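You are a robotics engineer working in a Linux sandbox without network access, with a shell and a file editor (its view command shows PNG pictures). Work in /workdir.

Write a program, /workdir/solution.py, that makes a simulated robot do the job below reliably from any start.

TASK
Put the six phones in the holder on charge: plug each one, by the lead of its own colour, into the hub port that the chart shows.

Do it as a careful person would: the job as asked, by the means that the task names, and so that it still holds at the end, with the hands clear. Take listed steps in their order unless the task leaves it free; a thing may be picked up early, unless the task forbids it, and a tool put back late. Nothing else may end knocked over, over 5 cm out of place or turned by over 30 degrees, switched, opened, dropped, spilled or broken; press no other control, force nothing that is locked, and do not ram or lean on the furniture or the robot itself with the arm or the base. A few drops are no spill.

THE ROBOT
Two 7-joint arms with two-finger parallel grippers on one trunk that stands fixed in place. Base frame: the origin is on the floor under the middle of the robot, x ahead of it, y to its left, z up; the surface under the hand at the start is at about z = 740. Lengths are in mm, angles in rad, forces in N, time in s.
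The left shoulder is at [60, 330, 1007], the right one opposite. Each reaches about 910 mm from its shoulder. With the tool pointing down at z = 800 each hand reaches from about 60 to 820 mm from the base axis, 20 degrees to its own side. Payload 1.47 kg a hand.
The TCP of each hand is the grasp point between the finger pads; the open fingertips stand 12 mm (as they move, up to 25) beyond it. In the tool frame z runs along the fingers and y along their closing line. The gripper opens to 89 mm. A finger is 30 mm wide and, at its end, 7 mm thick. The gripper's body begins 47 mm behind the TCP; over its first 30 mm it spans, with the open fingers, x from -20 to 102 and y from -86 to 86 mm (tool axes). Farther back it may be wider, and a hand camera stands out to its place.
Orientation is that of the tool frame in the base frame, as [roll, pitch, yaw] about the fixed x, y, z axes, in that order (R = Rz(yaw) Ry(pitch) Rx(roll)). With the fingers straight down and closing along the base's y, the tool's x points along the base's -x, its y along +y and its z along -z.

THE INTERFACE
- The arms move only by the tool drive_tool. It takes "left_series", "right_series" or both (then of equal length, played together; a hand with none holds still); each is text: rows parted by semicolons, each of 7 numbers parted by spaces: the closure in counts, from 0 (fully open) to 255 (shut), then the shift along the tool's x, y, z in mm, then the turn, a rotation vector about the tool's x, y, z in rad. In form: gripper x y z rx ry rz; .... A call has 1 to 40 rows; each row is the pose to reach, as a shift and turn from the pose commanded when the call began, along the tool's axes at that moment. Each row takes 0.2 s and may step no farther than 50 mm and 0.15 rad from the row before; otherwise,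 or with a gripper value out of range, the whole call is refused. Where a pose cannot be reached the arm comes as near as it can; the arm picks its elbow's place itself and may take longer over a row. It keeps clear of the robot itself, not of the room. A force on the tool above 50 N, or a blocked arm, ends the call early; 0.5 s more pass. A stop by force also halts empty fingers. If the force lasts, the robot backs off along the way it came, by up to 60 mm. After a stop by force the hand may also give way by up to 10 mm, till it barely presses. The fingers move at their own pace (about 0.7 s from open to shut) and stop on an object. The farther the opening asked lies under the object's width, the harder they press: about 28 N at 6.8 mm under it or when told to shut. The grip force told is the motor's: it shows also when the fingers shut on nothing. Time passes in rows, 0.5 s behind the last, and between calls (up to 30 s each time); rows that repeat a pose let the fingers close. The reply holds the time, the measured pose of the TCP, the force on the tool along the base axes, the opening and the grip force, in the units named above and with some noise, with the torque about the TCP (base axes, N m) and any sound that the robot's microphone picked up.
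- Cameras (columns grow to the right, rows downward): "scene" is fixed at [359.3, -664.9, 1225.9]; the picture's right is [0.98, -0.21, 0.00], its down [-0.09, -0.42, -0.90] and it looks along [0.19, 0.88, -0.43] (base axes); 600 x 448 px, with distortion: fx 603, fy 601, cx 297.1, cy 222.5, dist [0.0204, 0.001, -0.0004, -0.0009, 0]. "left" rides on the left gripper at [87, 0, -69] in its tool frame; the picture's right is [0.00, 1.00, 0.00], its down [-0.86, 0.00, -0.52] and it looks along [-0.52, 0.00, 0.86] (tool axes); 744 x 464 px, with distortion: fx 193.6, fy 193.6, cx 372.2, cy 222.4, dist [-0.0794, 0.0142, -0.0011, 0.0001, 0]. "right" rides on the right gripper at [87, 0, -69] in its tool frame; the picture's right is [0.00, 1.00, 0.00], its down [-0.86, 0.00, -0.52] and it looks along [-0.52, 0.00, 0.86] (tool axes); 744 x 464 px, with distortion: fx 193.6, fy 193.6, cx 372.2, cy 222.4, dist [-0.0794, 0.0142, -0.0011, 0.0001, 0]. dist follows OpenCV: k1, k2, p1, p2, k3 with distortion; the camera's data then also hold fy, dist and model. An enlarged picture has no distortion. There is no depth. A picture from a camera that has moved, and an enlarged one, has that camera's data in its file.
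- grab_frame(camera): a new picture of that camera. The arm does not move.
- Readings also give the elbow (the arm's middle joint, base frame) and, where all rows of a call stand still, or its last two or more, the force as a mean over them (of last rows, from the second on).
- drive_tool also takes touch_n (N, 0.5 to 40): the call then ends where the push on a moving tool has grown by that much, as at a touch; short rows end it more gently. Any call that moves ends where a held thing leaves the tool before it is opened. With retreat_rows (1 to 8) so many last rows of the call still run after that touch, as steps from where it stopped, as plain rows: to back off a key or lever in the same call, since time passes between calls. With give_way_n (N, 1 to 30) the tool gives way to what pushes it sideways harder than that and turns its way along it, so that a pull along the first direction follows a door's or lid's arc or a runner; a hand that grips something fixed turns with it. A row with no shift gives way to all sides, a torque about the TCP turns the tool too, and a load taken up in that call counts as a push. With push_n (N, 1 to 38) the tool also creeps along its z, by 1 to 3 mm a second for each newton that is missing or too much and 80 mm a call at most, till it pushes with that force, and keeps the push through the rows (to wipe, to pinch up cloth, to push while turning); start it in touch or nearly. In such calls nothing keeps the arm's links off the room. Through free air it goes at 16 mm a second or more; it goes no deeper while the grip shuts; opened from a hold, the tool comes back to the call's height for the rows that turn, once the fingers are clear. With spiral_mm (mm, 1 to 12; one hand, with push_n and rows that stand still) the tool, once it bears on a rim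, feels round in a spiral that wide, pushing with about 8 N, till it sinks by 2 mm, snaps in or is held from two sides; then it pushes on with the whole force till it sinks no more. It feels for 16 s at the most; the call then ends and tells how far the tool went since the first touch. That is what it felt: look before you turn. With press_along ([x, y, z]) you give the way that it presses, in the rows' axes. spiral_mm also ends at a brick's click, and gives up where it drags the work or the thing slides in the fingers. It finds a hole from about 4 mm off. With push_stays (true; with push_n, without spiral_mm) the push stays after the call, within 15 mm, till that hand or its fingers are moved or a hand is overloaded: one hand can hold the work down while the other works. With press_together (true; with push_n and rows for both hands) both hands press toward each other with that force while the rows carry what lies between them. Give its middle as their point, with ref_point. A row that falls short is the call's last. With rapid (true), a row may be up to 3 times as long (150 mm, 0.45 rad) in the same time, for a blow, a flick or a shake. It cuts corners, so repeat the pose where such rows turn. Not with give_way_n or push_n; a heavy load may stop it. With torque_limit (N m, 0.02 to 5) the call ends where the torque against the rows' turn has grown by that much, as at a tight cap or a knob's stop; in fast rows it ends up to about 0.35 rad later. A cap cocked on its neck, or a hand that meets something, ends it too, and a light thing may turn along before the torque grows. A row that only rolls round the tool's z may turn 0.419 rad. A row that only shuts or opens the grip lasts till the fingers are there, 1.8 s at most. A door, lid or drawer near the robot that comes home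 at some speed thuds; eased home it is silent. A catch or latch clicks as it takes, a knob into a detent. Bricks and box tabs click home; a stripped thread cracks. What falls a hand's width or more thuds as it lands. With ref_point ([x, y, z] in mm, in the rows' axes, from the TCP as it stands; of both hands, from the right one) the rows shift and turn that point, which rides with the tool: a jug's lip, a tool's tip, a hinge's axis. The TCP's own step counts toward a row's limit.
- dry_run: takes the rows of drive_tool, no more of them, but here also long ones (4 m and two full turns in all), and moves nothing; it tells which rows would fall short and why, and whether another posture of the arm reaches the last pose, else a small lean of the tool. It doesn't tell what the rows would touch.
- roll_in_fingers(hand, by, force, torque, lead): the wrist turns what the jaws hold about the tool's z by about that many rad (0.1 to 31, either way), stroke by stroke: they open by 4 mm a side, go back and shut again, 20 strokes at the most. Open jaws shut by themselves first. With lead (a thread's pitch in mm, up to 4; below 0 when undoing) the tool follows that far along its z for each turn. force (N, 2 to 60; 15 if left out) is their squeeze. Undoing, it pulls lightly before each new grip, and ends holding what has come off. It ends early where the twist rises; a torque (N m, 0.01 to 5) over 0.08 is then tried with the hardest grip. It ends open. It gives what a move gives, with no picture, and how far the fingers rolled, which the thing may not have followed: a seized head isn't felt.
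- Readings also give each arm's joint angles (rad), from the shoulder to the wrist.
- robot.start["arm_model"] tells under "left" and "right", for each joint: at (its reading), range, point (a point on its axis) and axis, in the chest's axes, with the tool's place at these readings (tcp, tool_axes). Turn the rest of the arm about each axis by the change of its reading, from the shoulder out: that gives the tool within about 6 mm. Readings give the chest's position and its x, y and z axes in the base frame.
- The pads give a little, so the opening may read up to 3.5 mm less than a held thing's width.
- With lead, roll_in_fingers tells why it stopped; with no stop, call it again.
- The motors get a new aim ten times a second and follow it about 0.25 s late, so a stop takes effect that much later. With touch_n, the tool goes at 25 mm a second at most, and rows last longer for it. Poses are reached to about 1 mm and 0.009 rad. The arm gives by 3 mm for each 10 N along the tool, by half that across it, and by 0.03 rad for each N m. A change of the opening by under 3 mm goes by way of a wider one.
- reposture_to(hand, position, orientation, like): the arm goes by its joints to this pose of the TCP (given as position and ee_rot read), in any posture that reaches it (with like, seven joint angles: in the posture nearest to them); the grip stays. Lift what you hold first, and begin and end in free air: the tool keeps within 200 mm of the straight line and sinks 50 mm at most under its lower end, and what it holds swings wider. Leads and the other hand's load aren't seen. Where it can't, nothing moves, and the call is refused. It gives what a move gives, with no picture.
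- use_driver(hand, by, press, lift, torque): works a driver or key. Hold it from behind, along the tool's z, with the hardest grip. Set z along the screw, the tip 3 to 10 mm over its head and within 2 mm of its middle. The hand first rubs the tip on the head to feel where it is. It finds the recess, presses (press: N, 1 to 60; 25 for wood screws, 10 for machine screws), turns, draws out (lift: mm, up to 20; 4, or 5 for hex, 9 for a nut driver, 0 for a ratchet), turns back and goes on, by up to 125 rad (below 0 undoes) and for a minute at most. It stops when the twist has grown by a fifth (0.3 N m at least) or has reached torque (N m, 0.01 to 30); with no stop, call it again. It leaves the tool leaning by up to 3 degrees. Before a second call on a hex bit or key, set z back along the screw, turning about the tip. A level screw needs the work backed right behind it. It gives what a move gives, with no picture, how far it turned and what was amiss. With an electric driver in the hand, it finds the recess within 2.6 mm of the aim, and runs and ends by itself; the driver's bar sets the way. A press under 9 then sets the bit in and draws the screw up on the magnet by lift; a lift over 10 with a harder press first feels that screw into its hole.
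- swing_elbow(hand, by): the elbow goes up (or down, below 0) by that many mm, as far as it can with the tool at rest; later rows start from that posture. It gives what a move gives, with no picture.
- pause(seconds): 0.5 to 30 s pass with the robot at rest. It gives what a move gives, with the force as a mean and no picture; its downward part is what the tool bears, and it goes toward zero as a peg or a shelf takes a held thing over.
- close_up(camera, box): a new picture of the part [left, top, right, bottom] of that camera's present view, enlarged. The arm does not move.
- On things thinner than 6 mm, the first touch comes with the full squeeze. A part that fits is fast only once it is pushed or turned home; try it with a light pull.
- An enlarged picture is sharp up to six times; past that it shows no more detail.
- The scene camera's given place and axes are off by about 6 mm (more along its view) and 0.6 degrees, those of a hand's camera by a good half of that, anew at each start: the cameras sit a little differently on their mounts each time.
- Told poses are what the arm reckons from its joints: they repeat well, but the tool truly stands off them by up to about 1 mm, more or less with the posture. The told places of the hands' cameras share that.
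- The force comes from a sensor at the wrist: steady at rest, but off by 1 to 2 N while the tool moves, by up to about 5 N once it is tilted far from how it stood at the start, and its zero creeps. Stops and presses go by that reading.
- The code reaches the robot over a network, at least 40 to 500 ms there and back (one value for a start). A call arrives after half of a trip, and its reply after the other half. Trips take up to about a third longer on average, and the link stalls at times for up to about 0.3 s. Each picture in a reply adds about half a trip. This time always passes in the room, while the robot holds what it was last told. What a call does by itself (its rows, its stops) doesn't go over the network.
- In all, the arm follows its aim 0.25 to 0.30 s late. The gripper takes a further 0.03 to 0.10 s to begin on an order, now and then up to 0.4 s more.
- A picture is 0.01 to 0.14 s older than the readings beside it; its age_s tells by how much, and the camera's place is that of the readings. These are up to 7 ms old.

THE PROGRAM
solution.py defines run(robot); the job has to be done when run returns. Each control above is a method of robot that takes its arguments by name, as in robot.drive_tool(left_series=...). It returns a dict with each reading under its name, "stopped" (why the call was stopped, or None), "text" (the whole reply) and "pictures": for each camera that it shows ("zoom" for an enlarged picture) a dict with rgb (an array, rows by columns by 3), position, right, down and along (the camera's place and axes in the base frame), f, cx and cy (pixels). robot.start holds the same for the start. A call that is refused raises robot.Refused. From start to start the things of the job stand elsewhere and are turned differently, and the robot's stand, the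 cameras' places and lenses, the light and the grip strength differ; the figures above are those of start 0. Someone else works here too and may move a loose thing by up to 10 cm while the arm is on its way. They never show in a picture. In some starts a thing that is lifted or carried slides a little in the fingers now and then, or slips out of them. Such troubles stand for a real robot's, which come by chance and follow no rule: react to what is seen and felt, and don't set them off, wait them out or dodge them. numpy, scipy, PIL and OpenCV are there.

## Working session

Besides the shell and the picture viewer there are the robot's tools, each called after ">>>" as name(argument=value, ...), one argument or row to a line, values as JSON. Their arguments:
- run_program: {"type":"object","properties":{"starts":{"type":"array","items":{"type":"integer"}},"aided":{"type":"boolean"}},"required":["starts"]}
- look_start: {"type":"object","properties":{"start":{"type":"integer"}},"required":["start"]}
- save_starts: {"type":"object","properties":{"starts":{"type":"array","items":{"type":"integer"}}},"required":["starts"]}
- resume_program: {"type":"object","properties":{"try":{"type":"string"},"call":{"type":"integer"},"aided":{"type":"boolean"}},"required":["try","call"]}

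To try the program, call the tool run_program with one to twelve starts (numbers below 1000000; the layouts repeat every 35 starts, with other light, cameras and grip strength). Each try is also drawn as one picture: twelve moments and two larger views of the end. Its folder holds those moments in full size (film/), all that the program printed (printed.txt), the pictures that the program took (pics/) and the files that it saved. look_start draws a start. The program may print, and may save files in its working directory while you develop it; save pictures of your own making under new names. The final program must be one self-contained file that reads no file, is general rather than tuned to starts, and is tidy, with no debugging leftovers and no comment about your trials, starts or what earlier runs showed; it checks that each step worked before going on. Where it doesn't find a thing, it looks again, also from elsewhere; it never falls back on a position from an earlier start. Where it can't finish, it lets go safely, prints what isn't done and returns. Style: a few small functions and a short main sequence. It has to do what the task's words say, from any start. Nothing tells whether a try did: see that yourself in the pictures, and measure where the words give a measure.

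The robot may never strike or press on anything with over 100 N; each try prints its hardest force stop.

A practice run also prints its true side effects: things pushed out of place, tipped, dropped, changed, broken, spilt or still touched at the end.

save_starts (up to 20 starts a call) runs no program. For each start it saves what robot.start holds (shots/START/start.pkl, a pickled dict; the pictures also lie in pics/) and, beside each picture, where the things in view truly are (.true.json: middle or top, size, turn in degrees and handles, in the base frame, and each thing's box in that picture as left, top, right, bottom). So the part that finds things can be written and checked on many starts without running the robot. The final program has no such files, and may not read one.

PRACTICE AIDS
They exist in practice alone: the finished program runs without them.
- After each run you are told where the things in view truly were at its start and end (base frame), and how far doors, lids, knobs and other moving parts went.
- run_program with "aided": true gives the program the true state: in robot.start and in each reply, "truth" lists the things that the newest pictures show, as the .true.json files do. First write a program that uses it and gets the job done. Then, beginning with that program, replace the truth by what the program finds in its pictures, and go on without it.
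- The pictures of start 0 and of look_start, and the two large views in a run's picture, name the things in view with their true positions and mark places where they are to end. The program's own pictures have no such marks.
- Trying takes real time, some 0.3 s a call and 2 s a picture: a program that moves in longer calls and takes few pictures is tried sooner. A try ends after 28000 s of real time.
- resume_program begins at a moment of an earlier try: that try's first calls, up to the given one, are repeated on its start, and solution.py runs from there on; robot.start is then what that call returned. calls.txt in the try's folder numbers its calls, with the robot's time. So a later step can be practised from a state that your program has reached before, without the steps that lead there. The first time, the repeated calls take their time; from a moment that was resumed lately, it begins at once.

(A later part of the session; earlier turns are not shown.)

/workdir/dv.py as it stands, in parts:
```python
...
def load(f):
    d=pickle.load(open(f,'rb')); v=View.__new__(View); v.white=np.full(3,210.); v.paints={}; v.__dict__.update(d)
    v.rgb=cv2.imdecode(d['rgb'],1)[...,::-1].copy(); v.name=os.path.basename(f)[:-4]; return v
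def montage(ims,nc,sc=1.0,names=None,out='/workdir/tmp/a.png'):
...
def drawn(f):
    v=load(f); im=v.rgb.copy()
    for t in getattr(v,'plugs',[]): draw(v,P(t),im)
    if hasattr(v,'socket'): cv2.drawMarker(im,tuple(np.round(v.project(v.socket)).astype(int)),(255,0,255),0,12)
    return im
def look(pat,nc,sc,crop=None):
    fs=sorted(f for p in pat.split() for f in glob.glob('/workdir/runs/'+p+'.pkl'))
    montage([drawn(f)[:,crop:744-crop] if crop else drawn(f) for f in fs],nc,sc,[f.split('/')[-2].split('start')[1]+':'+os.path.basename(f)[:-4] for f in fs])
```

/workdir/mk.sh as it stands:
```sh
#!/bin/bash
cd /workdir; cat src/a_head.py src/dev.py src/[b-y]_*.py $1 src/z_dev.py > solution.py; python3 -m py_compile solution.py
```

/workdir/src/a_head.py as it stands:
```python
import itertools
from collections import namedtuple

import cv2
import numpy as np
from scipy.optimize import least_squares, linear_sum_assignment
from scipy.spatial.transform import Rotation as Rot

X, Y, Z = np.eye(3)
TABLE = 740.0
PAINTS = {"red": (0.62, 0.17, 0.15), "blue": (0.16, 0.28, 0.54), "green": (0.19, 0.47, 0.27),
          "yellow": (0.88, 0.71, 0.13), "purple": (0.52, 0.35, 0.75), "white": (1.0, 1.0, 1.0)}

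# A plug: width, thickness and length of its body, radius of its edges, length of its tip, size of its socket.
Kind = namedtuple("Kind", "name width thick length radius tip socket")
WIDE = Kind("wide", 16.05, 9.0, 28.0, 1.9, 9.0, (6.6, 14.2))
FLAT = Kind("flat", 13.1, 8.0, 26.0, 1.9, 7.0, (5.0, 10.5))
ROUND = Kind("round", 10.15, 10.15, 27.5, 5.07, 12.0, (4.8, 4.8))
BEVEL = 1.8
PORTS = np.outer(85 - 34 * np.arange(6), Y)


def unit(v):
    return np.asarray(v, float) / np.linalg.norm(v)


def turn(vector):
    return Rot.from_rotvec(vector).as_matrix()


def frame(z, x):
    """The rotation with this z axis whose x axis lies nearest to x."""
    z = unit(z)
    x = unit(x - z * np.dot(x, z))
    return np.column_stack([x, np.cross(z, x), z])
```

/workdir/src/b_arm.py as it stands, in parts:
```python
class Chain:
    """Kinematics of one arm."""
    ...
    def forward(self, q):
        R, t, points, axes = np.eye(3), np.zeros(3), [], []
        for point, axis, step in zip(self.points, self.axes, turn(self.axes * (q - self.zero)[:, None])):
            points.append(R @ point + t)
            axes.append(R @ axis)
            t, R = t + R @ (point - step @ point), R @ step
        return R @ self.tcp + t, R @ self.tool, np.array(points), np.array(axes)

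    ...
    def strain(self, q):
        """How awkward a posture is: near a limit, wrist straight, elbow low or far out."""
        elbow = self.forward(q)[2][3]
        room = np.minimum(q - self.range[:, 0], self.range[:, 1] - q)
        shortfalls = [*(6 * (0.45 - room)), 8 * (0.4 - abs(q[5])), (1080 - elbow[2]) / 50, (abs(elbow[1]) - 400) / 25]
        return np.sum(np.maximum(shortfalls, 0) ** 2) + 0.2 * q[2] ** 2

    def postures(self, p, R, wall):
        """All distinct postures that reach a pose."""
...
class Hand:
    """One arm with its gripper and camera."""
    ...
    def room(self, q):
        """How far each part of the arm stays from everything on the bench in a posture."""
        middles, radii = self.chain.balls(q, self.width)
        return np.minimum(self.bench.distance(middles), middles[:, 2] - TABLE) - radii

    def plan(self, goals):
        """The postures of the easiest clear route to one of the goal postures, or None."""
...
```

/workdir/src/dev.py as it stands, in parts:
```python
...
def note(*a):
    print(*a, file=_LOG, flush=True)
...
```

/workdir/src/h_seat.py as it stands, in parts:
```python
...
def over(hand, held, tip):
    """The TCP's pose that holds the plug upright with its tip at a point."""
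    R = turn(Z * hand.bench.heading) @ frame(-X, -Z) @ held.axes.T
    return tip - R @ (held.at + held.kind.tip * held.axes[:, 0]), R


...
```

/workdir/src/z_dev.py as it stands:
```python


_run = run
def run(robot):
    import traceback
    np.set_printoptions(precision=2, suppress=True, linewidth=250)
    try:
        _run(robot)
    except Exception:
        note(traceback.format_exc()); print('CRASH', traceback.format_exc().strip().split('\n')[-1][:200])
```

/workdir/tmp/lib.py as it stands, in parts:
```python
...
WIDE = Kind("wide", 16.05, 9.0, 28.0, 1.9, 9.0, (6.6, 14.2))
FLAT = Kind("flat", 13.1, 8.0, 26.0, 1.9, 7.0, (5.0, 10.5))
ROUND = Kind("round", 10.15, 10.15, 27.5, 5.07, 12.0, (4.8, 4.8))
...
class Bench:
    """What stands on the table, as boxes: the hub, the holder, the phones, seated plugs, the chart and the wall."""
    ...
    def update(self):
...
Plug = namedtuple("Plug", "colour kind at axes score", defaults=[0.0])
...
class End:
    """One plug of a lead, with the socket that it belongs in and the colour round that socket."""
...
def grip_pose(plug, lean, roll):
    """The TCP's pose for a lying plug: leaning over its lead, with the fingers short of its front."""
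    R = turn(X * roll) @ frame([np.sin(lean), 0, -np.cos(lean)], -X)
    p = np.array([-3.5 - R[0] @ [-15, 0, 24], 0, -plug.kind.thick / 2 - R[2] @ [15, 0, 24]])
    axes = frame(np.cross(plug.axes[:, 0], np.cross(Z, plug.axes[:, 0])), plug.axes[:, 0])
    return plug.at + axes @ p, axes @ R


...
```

View /workdir/runs/013_start8/film.png

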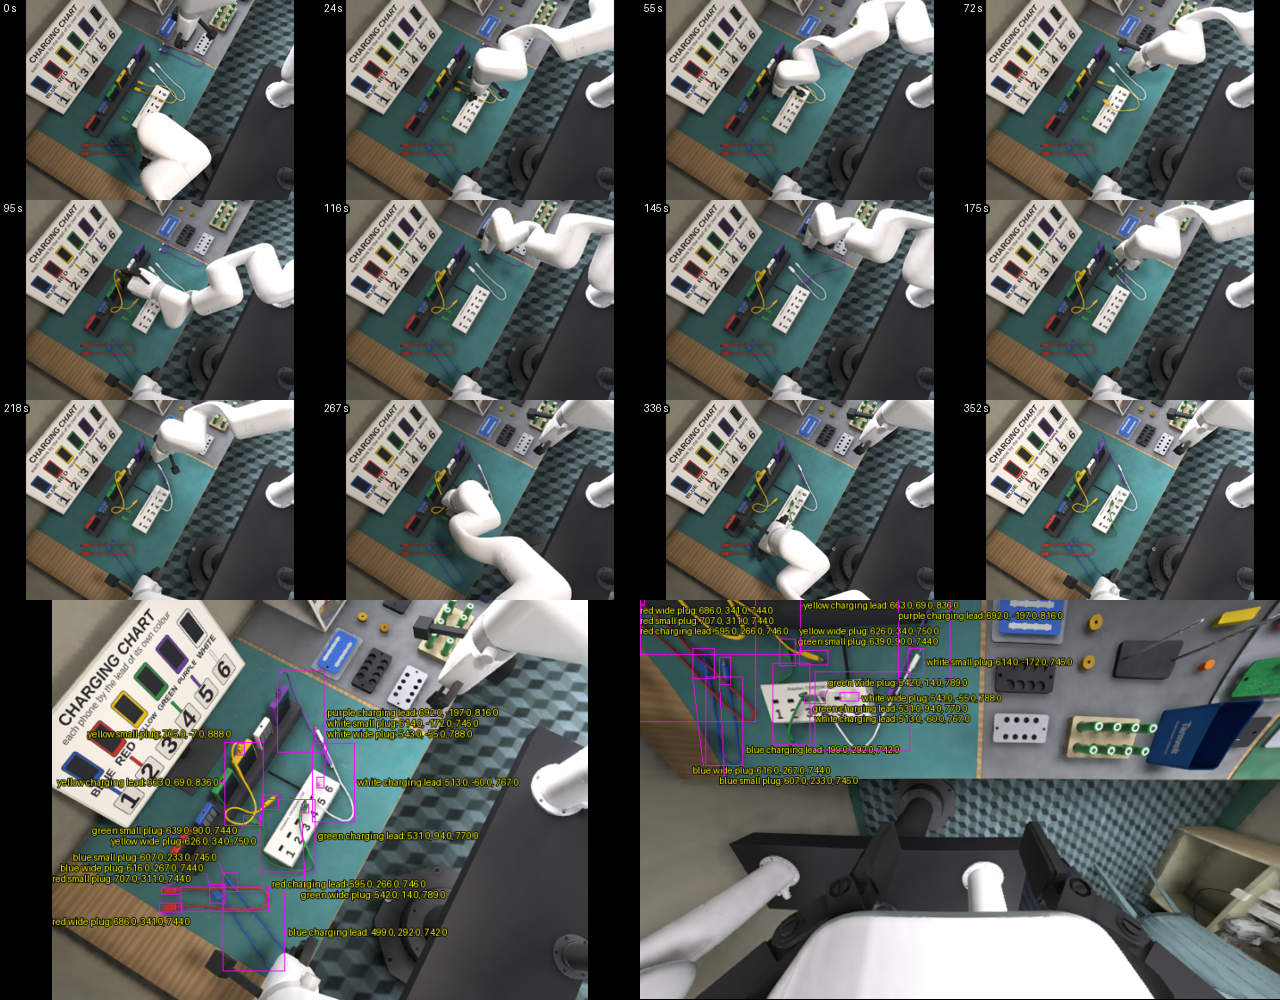

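```bash
cd /workdir && for s in 0 8; do grep -B3 -A1 "REFUSED" runs/013_start$s/log.txt | cut -c1-200; done; grep -n "reposture" runs/013_start8/calls.txt | sed -n 14,24p | cut -c1-400
```

```text
  move l t=491.4 rt=777 p=[583.2 331.7 769. ] err=[-0.6 -0.3 -0.6]  F=[0.2 0.4 0.3] w=16.8 q=[-0.38  0.44  0.35  2.21 -0.64  0.35 -2.29] {} 
  move l t=492.6 rt=780 p=[583.3 331.9 769.1] err=  F=[0.1 0.  0. ] w=9.5 q=[-0.38  0.44  0.35  2.21 -0.64  0.35 -2.29] {} 
  move l t=494.0 rt=784 p=[583.2 331.4 839.4] err=[-0.1 -0.5  0.3]  F=[ 0.6  0.  -0.4] w=9.5 q=[-0.49  0.26  0.5   2.22 -0.43  0.5  -2.46] {} 
REFUSED it found no way there; nothing moved
  move l t=495.6 rt=790 p=[583.5 331.4 839.5] err=  F=[ 0.4 -0.4  0. ] w=15.6 q=[-0.49  0.27  0.5   2.22 -0.43  0.49 -2.46] {} 
  move r t=58.6 rt=66 p=[633.9 -22.6 838.2] err=[-0.8  0.8 -0.1]  F=[ 0.1  0.3 -1. ] w=16.1 q=[ 0.22  0.65  0.35  1.61 -0.42  0.76 -2.48] {} 
  repo r t=60.2 rt=70 p=[578.3  -5.4 840.6] err=[-0.4 -0.1  0.5] [ 0.01 -0.   -0.  ] F=[ 0.4 -0.3 -0.4] w=16.1 q=[ 0.35  0.45  0.19  1.94  0.14  0.45 -2.17] [ 0.04 -0.   -0.04 -0.01  0.03  0.01 -0.02]
  repo r t=61.6 rt=72 p=[523.8  11.3 842. ] err=[ 0.1 -0.6 -0.2] [ 0. -0.  0.] F=[ 0.4 -0.2 -0.3] w=16.1 q=[ 0.74  0.32 -0.05  2.23  0.62  0.09 -1.6 ] [ 0.05  0.   -0.05 -0.01  0.05  0.01 -0.04] 
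REFUSED it found no way there; nothing moved
  move r t=62.8 rt=76 p=[523.7  11.8 842.4] err=  F=[ 0.1 -0.1  0.1] w=22.0 q=[ 0.74  0.32 -0.05  2.23  0.62  0.08 -1.59] {} 
--
  move r t=121.1 rt=174 p=[ 628.6 -257.9  838. ] err=[-0.9  0.7 -0.4]  F=[ 0.4  0.  -0.5] w=16.1 q=[ 1.04  0.66 -1.02  1.95  0.83  0.76  2.64] {} 
  repo r t=122.9 rt=177 p=[ 574.8 -198.6  840. ] err=[-0.5  0.4 -0.5] [ 0.  0. -0.] F=[ 0.2 -0.5 -0.1] w=16.1 q=[ 1.47  0.56 -1.13  2.28  0.97  0.33  1.93] [-0.01 -0.01  0.01  0.   -0.02 -0.01  0.01] 
  repo r t=124.3 rt=181 p=[ 521.1 -139.5  842.3] err=[-0.5  0.4 -0.1] [ 0. -0. -0.] F=[0.4 0.4 0.3] w=16.1 q=[ 1.78  0.59 -1.08  2.46  1.13 -0.07  1.32] [-0.    0.    0.   -0.    0.01  0.   -0.01] 
REFUSED it found no way there; nothing moved
  move r t=125.6 rt=183 p=[ 521.3 -140.1  842.2] err=  F=[0.4 0.4 0. ] w=22.0 q=[ 1.78  0.59 -1.08  2.46  1.13 -0.07  1.32] {} 
17:17 29.8 s reposture_to
18:18 33.4 s reposture_to
20:20 35.9 s reposture_to
21:21 38.1 s reposture_to
23:23 40.1 s reposture_to
25:25 42.4 s reposture_to
26:26 43.8 s reposture_to
29:29 48.5 s reposture_to
30:30 51.2 s reposture_to
38:38 60.2 s reposture_to
39:39 61.6 s reposture_to
```

```bash
cd /workdir && awk '/===== the yellow lead.s plug for the hub/,/===== the yellow lead.s plug for the phone/' runs/013_start0/log.txt | cut -c1-235 | grep "^  "; python3 -c "
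import pickle;s=pickle.load(open('shots/8/start.pkl','rb'))
for k,v in s['arm_model']['left'].items(): print(k,v)
print([k for k in s])"
```

```text
  repo r t=39.0 rt=43 p=[534.5 -30.2 947. ] err=[ 0.1  0.1 -0.1] [-0.   -0.01 -0.  ] F=[ 0.4  0.2 -0.3] w=88.7 q=[ 0.65  0.12 -0.03  2.08 -0.4   0.64  0.91] [ 0.01  0.   -0.01 -0.01  0.01  0.01 -0.01] 
  move r t=41.1 rt=47 p=[534.2 -30.2 947. ] err=  F=[ 0.6  0.  -0.3] w=29.6 q=[ 0.65  0.12 -0.03  2.08 -0.4   0.64  0.91] {} 
  repo r t=44.0 rt=49 p=[585.1  26.7 912.1] err=[ 0.2 -0.1  0.5] [-0.  0.  0.] F=[-0.1 -0.5  0.1] w=29.6 q=[ 0.39  0.46  0.32  1.69 -0.5   0.83 -0.9 ] [-0.   -0.    0.    0.01 -0.   -0.01  0.  ] 
  repo r t=46.7 rt=51 p=[636.2  83.9 876.4] err=[ 0.6 -0.4  0.4] [-0.  0.  0.] F=[ 0.5 -0.5 -0.4] w=29.6 q=[ 0.24  0.89  0.66  1.2  -0.64  1.04 -2.59] [-0.01  0.01  0.02 -0.   -0.02  0.01  0.01] 
  move r t=47.7 rt=52 p=[634.4  85.2 810.7] err=[-1.2  0.9 -0.3] [ 0.  0. -0.] F=[ 0.2 -0.3  0.4] w=29.6 q=[ 0.25  0.96  0.61  1.25 -0.69  0.92 -2.55] {} 
  move r t=49.2 rt=55 p=[635.4  83.5 781. ] err=[-0.1 -0.5 -0.1] [ 0. -0.  0.] F=[0.1 0.6 0.1] w=22.8 q=[ 0.26  1.01  0.59  1.26 -0.71  0.87 -2.53] {} 
  move r t=51.4 rt=57 p=[636.4  83.4 767.8] err=[ 0.9 -0.6  2.7] [-0.   -0.   -0.01] F=[-0.1 -0.4  0.5] w=22.8 q=[ 0.26  1.03  0.58  1.25 -0.72  0.85 -2.52] {'touch_n': 3} stopped in row 6 (right hand): the force on the tool changed by
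  move r t=52.2 rt=58 p=[635.3  84.4 768.4] err=[-0.2  0.4 -0.1]  F=[ 0.2 -0.2  0. ] w=22.8 q=[ 0.26  1.03  0.58  1.25 -0.72  0.85 -2.52] {} 
  move r t=53.4 rt=59 p=[635.3  84.5 768.7] err=  F=[-0.2 -0.2 -0.1] w=16.0 q=[ 0.26  1.03  0.58  1.25 -0.72  0.85 -2.52] {} 
  move r t=54.8 rt=62 p=[634.7  84.5 838.6] err=[-0.6  0.  -0.1]  F=[ 0.3  0.1 -0.4] w=16.0 q=[ 0.25  0.92  0.62  1.24 -0.66  0.97 -2.56] {} 
  repo r t=56.6 rt=65 p=[579.5 100.3 840.5] err=[-0.4  0.4  0.5] [-0. -0. -0.] F=[ 0.1 -0.5 -0.2] w=16.0 q=[-0.02  0.78  0.75  1.75 -0.26  0.39 -2.17] [ 0.02 -0.01 -0.02  0.    0.04 -0.   -0.03] 
  repo r t=58.3 rt=68 p=[524.7 116.  842.2] err=[-0.7  0.4 -0.2] [0. 0. 0.] F=[-0.1 -0.2 -0.6] w=16.0 q=[ 0.08  0.64  0.7   2.12  0.09 -0.21 -1.52] [-0.01  0.    0.02 -0.01  0.07  0.01 -0.07] 
  repo r t=60.4 rt=73 p=[470.9 130.9 844.7] err=[-0.1 -0.4 -0.1] [-0. -0. -0.] F=[ 0.2 -0.1 -0.7] w=16.0 q=[ 0.98  0.63  0.2   1.97  1.26 -0.65 -1.24] [ 0.01 -0.   -0.01 -0.01  0.01  0.   -0.01] 
  repo r t=62.3 rt=77 p=[416.4 147.3 847.5] err=[-0.1  0.3  0.3] [ 0.01 -0.   -0.  ] F=[ 0.2  0.  -0.2] w=16.0 q=[ 1.61  1.15 -0.32  1.49  1.75 -1.1  -0.56] [ 0.04  0.01 -0.05  0.01  0.03  0.03 -0.  ] 
  move r t=63.9 rt=82 p=[520.6 148.3 833.8] err=[-0.3  0.3 -1.2] [-0.    0.    0.01] F=[-0.5 -0.5 -0.4] w=16.0 q=[ 1.4   1.26 -0.33  1.26  1.68 -0.97 -0.65] {} 
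  move r t=64.8 rt=85 p=[521.1 148.6 823.2] err=[0.2 0.6 2.2] [-0.01 -0.   -0.  ] F=[ 0.1 -0.3 -0.3] w=16.0 q=[ 1.4   1.29 -0.33  1.24  1.68 -0.97 -0.63] {} 
  move r t=65.8 rt=88 p=[520.8 147.8 807.8] err=[ 0.3 -0.  -1.2] [ 0. -0. -0.] F=[-0.1 -0.2 -0.3] w=16.0 q=[ 1.38  1.34 -0.32  1.18  1.69 -0.99 -0.64] {} 
  move r t=66.6 rt=91 p=[520.9 147.4 806.5] err=[ 0.4 -0.4 -0.5] [ 0.  0. -0.] F=[ 0.3  0.  -0.8] w=16.0 q=[ 1.38  1.34 -0.32  1.18  1.69 -0.99 -0.63] {} 
  move r t=74.9 rt=113 p=[518.7 146.6 795.5] err=  F=[-0.1  0.3 -0.1] w=16.0 q=[ 1.37  1.44 -0.31  1.09  1.68 -1.06 -0.59] {'push_n': 18, 'spiral_mm': 4, 'press_along': [-0.9737128077227722, 0.01583896731364283, 0.22722784862572026]} s
  move r t=76.3 rt=118 p=[518.7 146.6 795.4] err=  F=[-0.1 -0.3 -0.9] w=21.9 q=[ 1.37  1.44 -0.31  1.09  1.68 -1.06 -0.59] {} 
  move r t=77.7 rt=120 p=[458.2 146.3 805.5] err=[ 9.5 -0.3 -1.9]  F=[ 0.  -0.1 -0.1] w=21.9 q=[ 1.48  1.33 -0.28  1.29  1.68 -1.12 -0.5 ] {} 
  move r t=79.2 rt=122 p=[458.5 145.6 890.4] err=[ 0.3 -0.7  0.4]  F=[ 0.1 -0.3 -0.2] w=21.9 q=[ 1.52  1.1  -0.32  1.44  1.69 -1.1  -0.59] {} 
  move r t=80.6 rt=123 p=[458.8 146.4 890.1] err=  F=[ 0.5 -0.1 -0.3] w=88.7 q=[ 1.52  1.1  -0.31  1.44  1.69 -1.1  -0.59] {} 
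at [0.18291, -0.26634, 0.19408, 2.09876, 0.05306, 1.30463, -2.78415]
range [[-3.05433, 3.05433], [-2.02458, 2.05949], [-3.05433, 3.05433], [-0.05236, 3.15905], [-3.05433, 3.05433], [-1.65806, 3.10669], [-3.05433, 3.05433]]
point [[60.0, 330.0, 0.0], [60.0, 330.0, 0.0], [-15.9, 344.0, 282.7], [31.2, 325.0, 296.2], [358.5, 198.8, 280.8], [358.5, 198.8, 280.8], [429.7, 172.3, 183.9]]
axis [[0.0, 0.0, -1.0], [0.1819, 0.9833, 0.0], [0.2589, -0.0479, -0.9647], [0.3614, 0.931, 0.0508], [-0.9042, 0.3366, 0.2629], [0.3488, 0.9372, -0.0004], [0.0001, 0.0004, 1.0]]
slides [False, False, False, False, False, False, False]
tcp [429.7, 172.2, 34.1]
tool_axes [[-1.0, -0.0012, 0.0001], [-0.0012, 1.0, -0.0004], [-0.0001, -0.0004, -1.0]]
['stopped', 'text', 't', 'left_position', 'left_ee_rot', 'left_force', 'left_wrist_torque', 'left_width', 'left_grip_force', 'left_joint angles', 'left_elbow', 'right_position', 'right_ee_rot', 'right_force', 'right_wrist_torque', 'right_width', 'right_grip_force', 'right_joint angles', 'right_elbow', 'chest position', 'chest axes', 'pictures', 'arm_model']
```

```bash
cd /workdir && cat > tmp/r1.py <<'E'
from dv import *
import pickle
class Rb: pass
def mk(st,side,hub):
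    rb=Rb(); rb.start=pickle.load(open(f'shots/{st}/start.pkl','rb')); b=Bench(); b.hub=np.array(hub)
    b.ends=[End(c,k,b.hub+[161,y,z],c) for c,k,y,z in (('red',FLAT,185,100),('blue',ROUND,111,84),('green',FLAT,37,100),('yellow',FLAT,-37,100),('white',ROUND,-111,84),('purple',FLAT,-185,100))]
    b.update(); return Hand(rb,side,b)
def held_of(kind,lean=0.21):
    pl=Plug('x',kind,np.array([600,0,744.5]),np.eye(3)); p,R=grip_pose(pl,lean,0); return pl._replace(at=R.T@(pl.at-p),axes=R.T)
if __name__=='__main__':
  for st,side,hub,q,kind,off in ((8,'right',[542.9,29.3,773.8],[0.22,0.65,0.35,1.61,-0.42,0.76,-2.48],WIDE,[0,17,0]),(8,'right',[542.9,29.3,773.8],[1.04,0.66,-1.02,1.95,0.83,0.76,2.64],WIDE,[0,-51,0]),(0,'left',[544,129.6,774],[-0.49,0.26,0.5,2.22,-0.43,0.5,-2.46],ROUND,[161,111,85])):
    h=mk(st,side,hub); h.q=np.array(q); h.width=kind.width
    p,R=over(h,held_of(kind),h.bench.hub+off+[-105,0,40])
    goals=h.chain.postures(p,R,h.bench.wall)
    for g in goals: print('goal',g,round(h.chain.strain(g),2),round(h.room(g).min()))
    for r in h.plan([g for g in goals if h.room(g).min()>3]): 
        f=h.chain.forward(r); print('   ',r,f[0],'elbow',f[2][3],'wrist',f[2][5],round(h.room(r).min()))
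E
python3 tmp/r1.py 2>&1 || PYTHONPATH=$PYTHONPATH python3 -c "print(1)"
```

```text
goal [ 1.28  0.42 -0.07  2.33 -1.81  1.22  2.76] 0.85 63
goal [ 1.31  0.91  0.01  2.05  1.36 -1.33 -0.19] 0.51 31
goal [-0.59 -1.64  1.94  2.43  0.59  0.08  1.33] 12.37 52
goal [-0.86 -1.51  2.    1.9   2.76 -0.41 -0.98] 4.06 35
goal [ 0.47  0.57  0.78  2.35 -2.    1.57  2.66] 0.21 63
goal [ 2.35  1.04 -1.24  2.33 -1.33  0.41  2.76] 1.14 63
goal [ 1.89  1.05 -0.59  2.06  1.67 -0.87 -0.15] 0.07 32
goal [ 1.87  0.54 -0.69  2.31 -1.68  0.95  2.8 ] 1.47 63
    [ 0.39  0.46  0.15  1.94  0.16  0.45 -2.18] [580.11  -8.63 838.26] elbow [ 219.51 -256.   1247.43] wrist [ 464.33  -99.32 1050.47] 38
    [ 0.79  0.33 -0.09  2.22  0.66  0.09 -1.62] [525.34   9.68 840.83] elbow [ 165.7  -231.51 1267.44] wrist [ 366.33  -73.61 1026.41] 38
    [ 1.36  0.48 -0.31  2.15  1.62 -0.42 -1.4 ] [470.57  27.98 843.39] elbow [ 113.35 -156.62 1243.15] wrist [257.46  37.87 988.82] 50
    [ 1.89  1.05 -0.59  2.06  1.67 -0.87 -0.15] [415.8   46.29 845.98] elbow [   0.43  -58.97 1114.7 ] wrist [158.81  57.87 823.94] 32
goal [ 0.75  0.32  0.39  2.54 -1.96  1.35  2.81] 1.56 63
goal [ 1.28  0.83 -0.02  2.33  1.26 -1.35  0.02] 0.76 37
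goal [-0.57 -1.56  2.05  2.62  0.72 -0.1   1.25] 10.05 47
goal [-0.73 -1.56  2.    2.17  2.76 -0.25 -0.88] 6.48 31
goal [ 0.33  0.42  0.81  2.56 -2.03  1.5   2.75] 0.91 63
goal [ 1.38  0.31 -0.23  2.53 -1.89  1.18  2.86] 2.43 63
goal [ 2.    1.03 -0.66  2.37  1.49 -0.8   0.18] 0.09 32
    [ 1.45  0.55 -1.12  2.28  0.95  0.33  1.95] [ 575.31 -199.97  840.42] elbow [ 127.04 -164.34 1245.21] wrist [ 407.2 -167.1 1033.6] 72
    [ 1.78  0.6  -1.08  2.45  1.14 -0.06  1.32] [ 522.15 -140.55  842.26] elbow [  67.49 -139.15 1235.41] wrist [ 309.74 -102.23  983.95] 66
    [ 2.    1.03 -0.66  2.37  1.49 -0.8   0.18] [415.81 -21.7  845.98] elbow [ -24.98  -68.71 1121.44] wrist [158.87 -35.01 824.22] 32
goal [ 0.36  0.45 -0.03  2.62  0.34 -1.29 -0.01] 0.25 110
goal [-1.2  -1.76  1.7   2.53  2.89  0.65 -1.15] 12.0 110
goal [-0.21  0.54  0.58  2.59  0.36 -1.38 -0.3 ] 1.08 78
goal [ 1.73 -0.27 -1.5   2.59 -2.78  0.89  2.68] 1.81 20
goal [ 1.14  0.65 -0.88  2.65  0.24 -1.18  0.47] 0.15 110
    [-0.44  0.16  0.31  2.54 -0.73 -0.37 -0.77] [579.83 286.77 887.14] elbow [ 153.5   356.02 1288.39] wrist [ 371.65  372.16 1013.73] 55
    [-0.14  0.27  0.11  2.66 -0.34 -0.88 -0.35] [579.16 263.68 910.66] elbow [ 187.6   341.99 1275.64] wrist [336.22 337.45 957.56] 68
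    [ 0.36  0.45 -0.03  2.62  0.34 -1.29 -0.01] [578.48 240.6  934.17] elbow [ 224.57  269.29 1247.49] wrist [321.32 239.78 911.26] 110
```

```bash
cd /workdir && grep -n -i "refus" runs/013_start*/calls.txt | head; grep -E " (49[2-6]\.[0-9]) s" runs/013_start0/calls.txt;  grep -E " (6[0-3]\.[0-9]|12[2-6]\.[0-9]) s" runs/013_start8/calls.txt; head -3 runs/013_start8/log.txt | cut -c1-200
cat > tmp/x1.py <<'E'


def _run(robot):
    side = 'left' if 1 else 'right'
    s = robot.start
    side = 'left' if float(s['left_width']) < 30 else 'right'
    ch = Chain(s, side); q0 = np.array(s[side + '_joint angles'])
    other = 'left' if side == 'right' else 'right'
    note('other', s[other + '_position'], s[other + '_elbow'], s[other + '_joint angles'])
    q1 = np.array([-0.44, 0.16, 0.31, 2.54, -0.73, -0.37, -0.77] if side == 'left' else [1.36, 0.48, -0.31, 2.15, 1.62, -0.42, -1.4])
    def go(q, like=True):
        p, R = ch.forward(q)[:2]
        try:
            r = robot.reposture_to(hand=side, position=p.tolist(), orientation=Rot.from_matrix(R).as_euler('xyz').tolist(), **({'like': q.tolist()} if like else {}))
            note('ok', q, np.array(r[side + '_joint angles']) - q, r['t']); return True
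        except robot.Refused as w:
            note('refused', q, w); return False
    if not go(q1):
        for f in np.linspace(0, 1, 9)[1:]:
            go(q0 + f * (q1 - q0))
run = _run
E
./mk.sh tmp/x1.py
```

```text
329 492.6 s drive_tool
330 494.0 s drive_tool
331 495.6 s drive_tool
38 60.2 s reposture_to
39 61.6 s reposture_to
40 62.8 s drive_tool
87 122.9 s reposture_to
88 124.3 s reposture_to
89 125.6 s drive_tool
  repo l t=2.3 rt=2 p=[ 415.4  244.2 1037.5] err=[-0.2 -0.2 -0.4] [ 0. -0.  0.] F=[-0.5 -0.1  0.1] w=88.9 q=[-0.23 -0.51  0.38  2.3   0.21  1.23 -1.52] [ 0. -0. -0.  0. -0. -0. -0.] 
  repo l t=4.7 rt=4 p=[ 401.8  315.9 1035. ] err=[-0.2 -0.1  0. ] [-0. -0.  0.] F=[-0.8 -0.3 -0.4] w=88.9 q=[-0.22 -0.65  0.21  2.46  0.14  1.13 -0.09] [-0.01  0.    0.01 -0.    0.01  0.   -0.01] 
  repo r t=6.5 rt=5 p=[ 516.1 -186.2  962.3] err=[-0.1 -0.4  0.1] [ 0. -0. -0.] F=[ 0.3  0.1 -0.1] w=88.9 q=[-0.73  0.17  1.19  1.97 -0.39  1.19 -1.76] [-0.03  0.01  0.03  0.   -0.02  0.    0.01] 
```

>>> resume_program(
  try="013_start8",
  call=39,
)

```text
start 8: the program ran to its end; ended at 69 s after 9 calls; force stops 0; side effects: ch yellow lead a is still touched; picture: runs/014_start8/film.png
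truly, at the start (base frame, mm): red charging lead middle [595.0, 265.0, 746.0]; red wide plug middle [686.0, 341.0, 744.0], turned -55.0 degrees; red small plug middle [707.0, 311.0, 744.0], turned -55.0 degrees; blue charging lead middle [499.0, 292.0, 742.0]; blue wide plug middle [616.0, 267.0, 744.0], turned -111.0 degrees; blue small plug middle [607.0, 233.0, 745.0], turned -111.0 degrees; green charging lead middle [556.0, 183.0, 742.0]; green wide plug middle [624.0, 126.0, 744.0], turned -87.0 degrees; green small plug middle [625.0, 90.0, 744.0], turned -87.0 degrees; yellow charging lead middle [541.0, -55.0, 756.0]; yellow wide plug middle [646.0, -21.0, 744.0], turned -83.0 degrees; yellow small plug middle [650.0, -57.0, 744.0], turned -83.0 degrees; white charging lead middle [520.0, -119.0, 742.0]; white wide plug middle [638.0, -141.0, 744.0], turned -109.0 degrees; white small plug middle [629.0, -177.0, 745.0], turned -109.0 degrees; purple charging lead middle [524.0, -286.0, 742.0]
truly, at the end (base frame, mm): red charging lead middle [595.0, 265.0, 746.0]; red wide plug middle [686.0, 341.0, 744.0], turned -55.0 degrees; red small plug middle [707.0, 311.0, 744.0], turned -55.0 degrees; blue charging lead middle [499.0, 292.0, 742.0]; blue wide plug middle [616.0, 267.0, 744.0], turned -111.0 degrees; blue small plug middle [607.0, 233.0, 745.0], turned -111.0 degrees; green charging lead middle [556.0, 183.0, 742.0]; green wide plug middle [624.0, 126.0, 744.0], turned -87.0 degrees; green small plug middle [625.0, 90.0, 744.0], turned -87.0 degrees; yellow charging lead middle [500.0, -25.0, 773.0]; yellow wide plug middle [485.0, 29.0, 822.0], turned 128.0 degrees; yellow small plug middle [651.0, -58.0, 744.0], turned -81.0 degrees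; white charging lead middle [520.0, -119.0, 742.0]; white wide plug middle [638.0, -141.0, 744.0], turned -109.0 degrees; white small plug middle [629.0, -177.0, 745.0], turned -109.0 degrees; purple charging lead middle [524.0, -286.0, 742.0]
```

```bash
cd /workdir && cat runs/014_start8/log.txt; ls runs/014_start8/film | head -20
```

```text
other [401.8, 315.9, 1034.9] [-71.9, 290.0, 1271.0] [-0.215, -0.653, 0.208, 2.461, 0.145, 1.126, -0.087]
refused [ 1.36  0.48 -0.31  2.15  1.62 -0.42 -1.4 ] it found no way there; nothing moved
ok [ 0.82  0.34 -0.08  2.22  0.74  0.02 -1.57] [ 0.   -0.   -0.    0.   -0.02 -0.    0.01] 62.6
ok [ 0.89  0.36 -0.11  2.21  0.87 -0.04 -1.55] [ 0.02  0.   -0.01 -0.01  0.05  0.01 -0.05] 63.6
ok [ 0.97  0.38 -0.15  2.2   0.99 -0.1  -1.52] [ 0.   -0.   -0.01  0.   -0.03  0.    0.03] 64.5
ok [ 1.05  0.4  -0.18  2.19  1.12 -0.17 -1.5 ] [ 0.   -0.01 -0.01  0.02 -0.1   0.    0.09] 65.5
ok [ 1.13  0.42 -0.21  2.18  1.24 -0.23 -1.47] [ 0.05 -0.   -0.07  0.03 -0.14  0.02  0.15] 66.4
ok [ 1.2   0.44 -0.24  2.17  1.37 -0.29 -1.45] [ 0.03  0.   -0.04  0.01 -0.03  0.02  0.04] 67.4
ok [ 1.28  0.46 -0.28  2.16  1.49 -0.36 -1.42] [ 0.02  0.01 -0.02 -0.01  0.04  0.01 -0.03] 68.3
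ok [ 1.36  0.48 -0.31  2.15  1.62 -0.42 -1.4 ] [-0.02 -0.    0.03  0.01 -0.03 -0.01  0.03] 69.2
00_0s.png
01_7s.png
02_12s.png
03_18s.png
04_24s.png
05_30s.png
06_42s.png
07_48s.png
08_55s.png
09_62s.png
10_67s.png
11_69s.png
```

```bash
cd /workdir && awk '/===== the white lead.s plug for the phone/,0' runs/013_start8/log.txt | grep -E "repo l|NOROUTE|=====" | sed -E 's/ rt=[0-9]+//; s/err=.* F=.* w=[0-9.]+//' | cut -c1-130
```

```text
===== the white lead's plug for the phone
  repo l t=233.3 p=[423.1 207.8 952.6]  q=[-0.42 -0.77  0.8   2.73  0.78  0.66 -0.29] [-0.04 -0.02  0.03 -0.01  0.03  0.02 -0.02] 
  repo l t=234.9 p=[444.6  99.5 869.4]  q=[-0.8  -0.91  1.56  2.55  1.25  0.5  -0.17] [-0.   -0.04 -0.   -0.    0.04  0.03 -0.02] 
  repo l t=237.2 p=[449.3  87.4 866. ]  q=[-1.04 -0.39  1.78  2.82  0.18 -0.48  0.85] [-0.    0.01  0.   -0.    0.   -0.   -0.01] 
  repo l t=239.2 p=[454.5  75.3 862.8]  q=[-0.02  0.32  0.74  2.8   0.37 -0.92  0.41] [-0.03  0.01  0.04 -0.    0.02  0.   -0.02] 
  repo l t=241.2 p=[464.2  49.7 857.1]  q=[ 1.12  0.62 -0.02  2.43  1.14 -1.13 -0.09] [ 0.01 -0.   -0.01  0.    0.    0.01  0.01] 
  repo l t=243.9 p=[482.   60.3 868.7]  q=[ 0.95  0.3   0.02  2.34  1.5  -0.57 -1.4 ] [-0.    0.    0.    0.   -0.01 -0.    0.  ] 
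  repo l t=245.6 p=[500.2  69.9 880.3]  q=[ 0.59  0.08  0.09  2.43  1.28 -0.02 -2.2 ] [ 0.04  0.   -0.04  0.   -0.02  0.    0.03] 
  repo l t=246.9 p=[518.5  79.6 891.4]  q=[ 0.46  0.09 -0.01  2.3   0.71  0.46 -2.62] [-0.01 -0.    0.01  0.    0.   -0.    0.  ] 
  repo l t=248.6 p=[535.5  88.7 902.3]  q=[ 0.53  0.22 -0.05  1.98 -0.04  0.86 -2.64] [-0.04  0.    0.04 -0.   -0.02  0.    0.01] 
  repo l t=251.8 p=[590.7  85.3 929.1]  q=[ 0.59  0.22 -0.1   1.99 -0.35  0.63 -0.8 ] [-0.03 -0.    0.03 -0.   -0.    0.    0.  ] 
  repo l t=254.6 p=[646.7  81.  956.9]  q=[ 0.54  0.26 -0.12  1.97 -0.63  0.39  0.96] [-0.01 -0.    0.01  0.   -0.02 -0.    0.02] 
  repo l t=256.6 p=[646.2 131.7 956.3]  q=[ 1.06  0.36 -0.76  1.86  0.06  0.65  0.38] [ 0.03  0.01 -0.04 -0.    0.03  0.   -0.02] 
  repo l t=257.9 p=[646.4 156.2 957. ]  q=[ 1.35  0.47 -1.13  1.93  0.49  0.61  0.  ] [ 0.    0.01 -0.   -0.    0.01  0.   -0.01] 
  repo l t=259.2 p=[646.3 182.  957.2]  q=[ 1.56  0.63 -1.35  2.09  1.    0.42 -0.38] [ 0.01  0.04 -0.02 -0.01  0.06  0.02 -0.04] 
===== the green lead's plug for the hub
NOROUTE left [531.81 191.31 946.02] [ 0.92 -0.    0.4  -0.   -1.   -0.    0.4   0.   -0.92] 2 [14, 145]
NOROUTE left [541.81 311.31 946.02] [ 0.92 -0.    0.4  -0.   -1.   -0.    0.4   0.   -0.92] 2 [16, 67]
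  repo l t=262.2 p=[551.6  61.8 945.4]  q=[ 1.52  0.19 -1.    2.11 -0.09  0.57  0.63] [-0.05 -0.01  0.05 -0.01 -0.03  0.01  0.02] 
  repo l t=267.2 p=[583.4  94.3 911.4]  q=[ 0.77  0.26 -0.3   1.98 -0.22  0.69 -0.95] [ 0.04  0.   -0.04 -0.    0.02 -0.   -0.01] 
  repo l t=269.7 p=[613.6 125.8 876.4]  q=[ 0.1   0.39  0.3   1.88 -0.3   0.72 -2.53] [ 0.  0.  0. -0. -0. -0.  0.] 
  repo l t=279.9 p=[514.1  69.4 842.5]  q=[ 0.83  0.2  -0.28  2.38  0.16  0.18 -1.11] [ 0.06  0.01 -0.05 -0.    0.05  0.01 -0.04] 
  repo l t=282.0 p=[463.9  41.4 844.3]  q=[ 1.92  0.46 -1.    2.49  1.05 -0.13 -0.72] [-0.01 -0.    0.    0.   -0.03 -0.01  0.02] 
  repo l t=283.8 p=[414.2  12.  846.2]  q=[ 1.97  1.01 -0.63  2.34  1.51 -0.83  0.13] [ 0.02  0.02 -0.02 -0.01  0.02  0.02 -0.01] 
===== the green lead's plug for the phone
  repo l t=312.5 p=[468.  58. 904.]  q=[ 2.35  0.46 -1.56  2.52  1.08  0.12  0.13] [-0.    0.01  0.   -0.    0.    0.01 -0.  ] 
  repo l t=315.9 p=[489.2 102.6 918.6]  q=[ 0.18 -0.13  0.35  2.59  0.29  0.12  0.42] [-0.03  0.    0.03 -0.    0.01 -0.   -0.01] 
  repo l t=317.2 p=[532.  192.2 945.8]  q=[-0.24 -0.15  0.55  2.4  -0.1   0.48  0.39] [-0.03 -0.    0.04 -0.    0.01  0.   -0.  ] 
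  repo l t=319.2 p=[541.7 311.8 945.9]  q=[-0.55 -0.2   0.59  2.44  0.21  0.46 -0.11] [-0.01 -0.    0.01 -0.   -0.    0.    0.01] 
  repo l t=321.7 p=[ 546.2  186.4 1006.2]  q=[-0.42 -0.18  0.7   2.2   0.03  0.73  0.26] [ 0.02  0.01 -0.02 -0.   -0.01  0.    0.0
  repo l t=323.2 p=[552.   61.  945.4]  q=[-0.12  0.15  0.7   2.08 -0.52  0.65  0.93] [-0.04  0.    0.04  0.   -0.01 -0.    0.  ] 
  repo l t=325.4 p=[466.4 146.6 946.1]  q=[-0.36 -0.32  0.83  2.42  0.06  0.69  0.42] [-0.02 -0.    0.02 -0.    0.01 -0.   -0.01] 
  repo l t=327.1 p=[381.3 231.5 946.1]  q=[-0.49 -1.07  0.85  2.8   0.87  0.9  -0.3 ] [-0.04 -0.03  0.03 -0.01  0.05  0.04 -0.03] 
  repo l t=329.6 p=[381.7  30.8 945.6]  q=[-0.56 -1.    1.26  2.4   0.88  0.93  0.19] [ 0.01  0.03 -0.    0.01 -0.02 -0.03  0.01] 
===== the red lead's plug for the hub
  repo l t=331.8 p=[456.4 110.9 945.6]  q=[-0.42 -0.46  1.    2.52  0.35  0.49  0.35] [-0.02 -0.01  0.02  0.    0.02 -0.   -0.01] 
  repo l t=333.1 p=[531.7 191.6 945.9]  q=[-0.26 -0.15  0.57  2.4  -0.09  0.48  0.39] [-0.02 -0.    0.02 -0.    0.    0.   -0.  ] 
NOROUTE left [678.7  337.11 875.5 ] [-0.8  -0.58  0.16 -0.57  0.82  0.11 -0.19  0.   -0.98] 1 [20]
===== the red lead's plug for the phone
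  repo l t=337.4 p=[531.7 191.5 946. ]  q=[-0.26 -0.15  0.57  2.4  -0.09  0.48  0.4 ] [-0.02 -0.    0.02 -0.    0.    0.   -0.  ] 
NOROUTE left [698.91 306.84 875.55] [-0.78 -0.56  0.29 -0.6   0.79 -0.08 -0.19 -0.24 -0.95] 3 [19, 23, 23]
===== the blue lead's plug for the hub
  repo l t=342.1 p=[531.7 191.5 946. ]  q=[-0.26 -0.15  0.57  2.4  -0.09  0.48  0.4 ] [-0.02 -0.    0.02 -0.    0.    0.   -0.  ] 
NOROUTE left [607.09 271.04 875.3 ] [-0.92  0.35  0.19  0.34  0.94 -0.07 -0.2   0.   -0.98] 2 [19, 57]
===== the blue lead's plug for the phone
  repo l t=346.7 p=[531.7 191.5 946. ]  q=[-0.26 -0.15  0.57  2.4  -0.09  0.48  0.4 ] [-0.02 -0.    0.02 -0.    0.    0.   -0.  ] 
NOROUTE left [595.81 237.02 875.45] [-0.92  0.35  0.19  0.34  0.94 -0.07 -0.2   0.   -0.98] 2 [31, 61]
  repo l t=352.1 p=[ 403.6  320.9 1034.6]  q=[-0.2  -0.64  0.18  2.46  0.13  1.12 -0.09] [-0.01  0.    0.01 -0.    0.01  0.   -0. 
```

```bash
cd /workdir && ls runs/013_start0/*search* | xargs -n1 basename | tr '\n' ' '; ls runs/013_start8/*search_green* | xargs -n1 basename | tr '\n' ' '; python3 -c "
from dv import *
import glob
a=sorted(glob.glob('runs/013_start0/*search_white*'))[:2]+sorted(glob.glob('runs/013_start0/*search_red*'))[1:3]+sorted(glob.glob('runs/013_start8/*search_green*'))[1:3]
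montage([drawn(f) for f in a],2,0.95,[f[5:] for f in a])"
```

```text
001_search_yellow.pkl 007_search_yellow.pkl 013_search_purple.pkl 019_search_purple.pkl 025_search_white.pkl 026_search_white.pkl 027_search_white.pkl 028_search_white.pkl 029_search_white.pkl 030_search_white.pkl 031_search_white.pkl 032_search_white.pkl 033_search_white.pkl 034_search_white.pkl 035_search_green.pkl 041_search_green.pkl 047_search_red.pkl 053_search_red.pkl 054_search_red.pkl 055_search_red.pkl 056_search_red.pkl 057_search_red.pkl 058_search_blue.pkl 064_search_blue.pkl 028_search_green.pkl 034_search_green.pkl 035_search_green.pkl 036_search_green.pkl 037_search_green.pkl 038_search_green.pkl 
```

View /workdir/tmp/a.png

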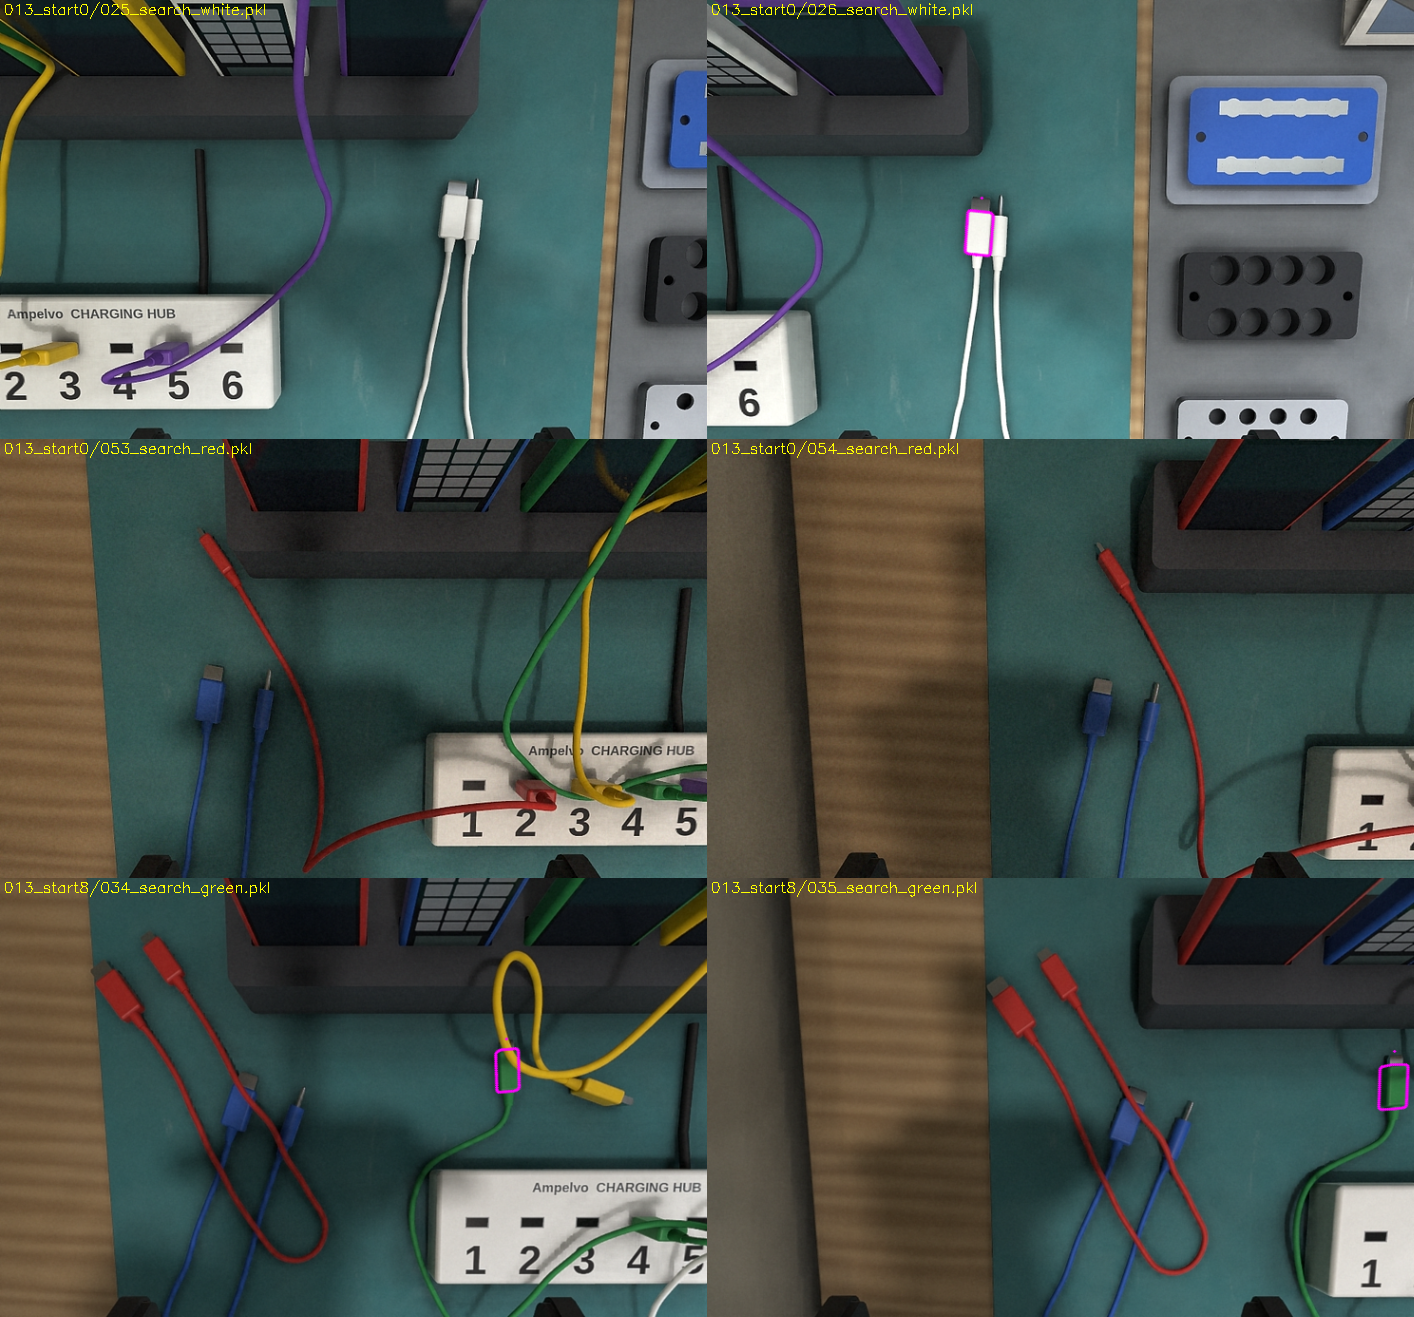

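```bash
cd /workdir && python3 -c "
from dv import *
look('013_start0/*_held_yellow 013_start0/*_held_purple 013_start8/*_held_white 013_start0/*_close_blue 013_start0/*_close_purple 013_start8/*_close_white 013_start8/*_close_yellow',5,0.62,140)"
```

```text
(no output)
```

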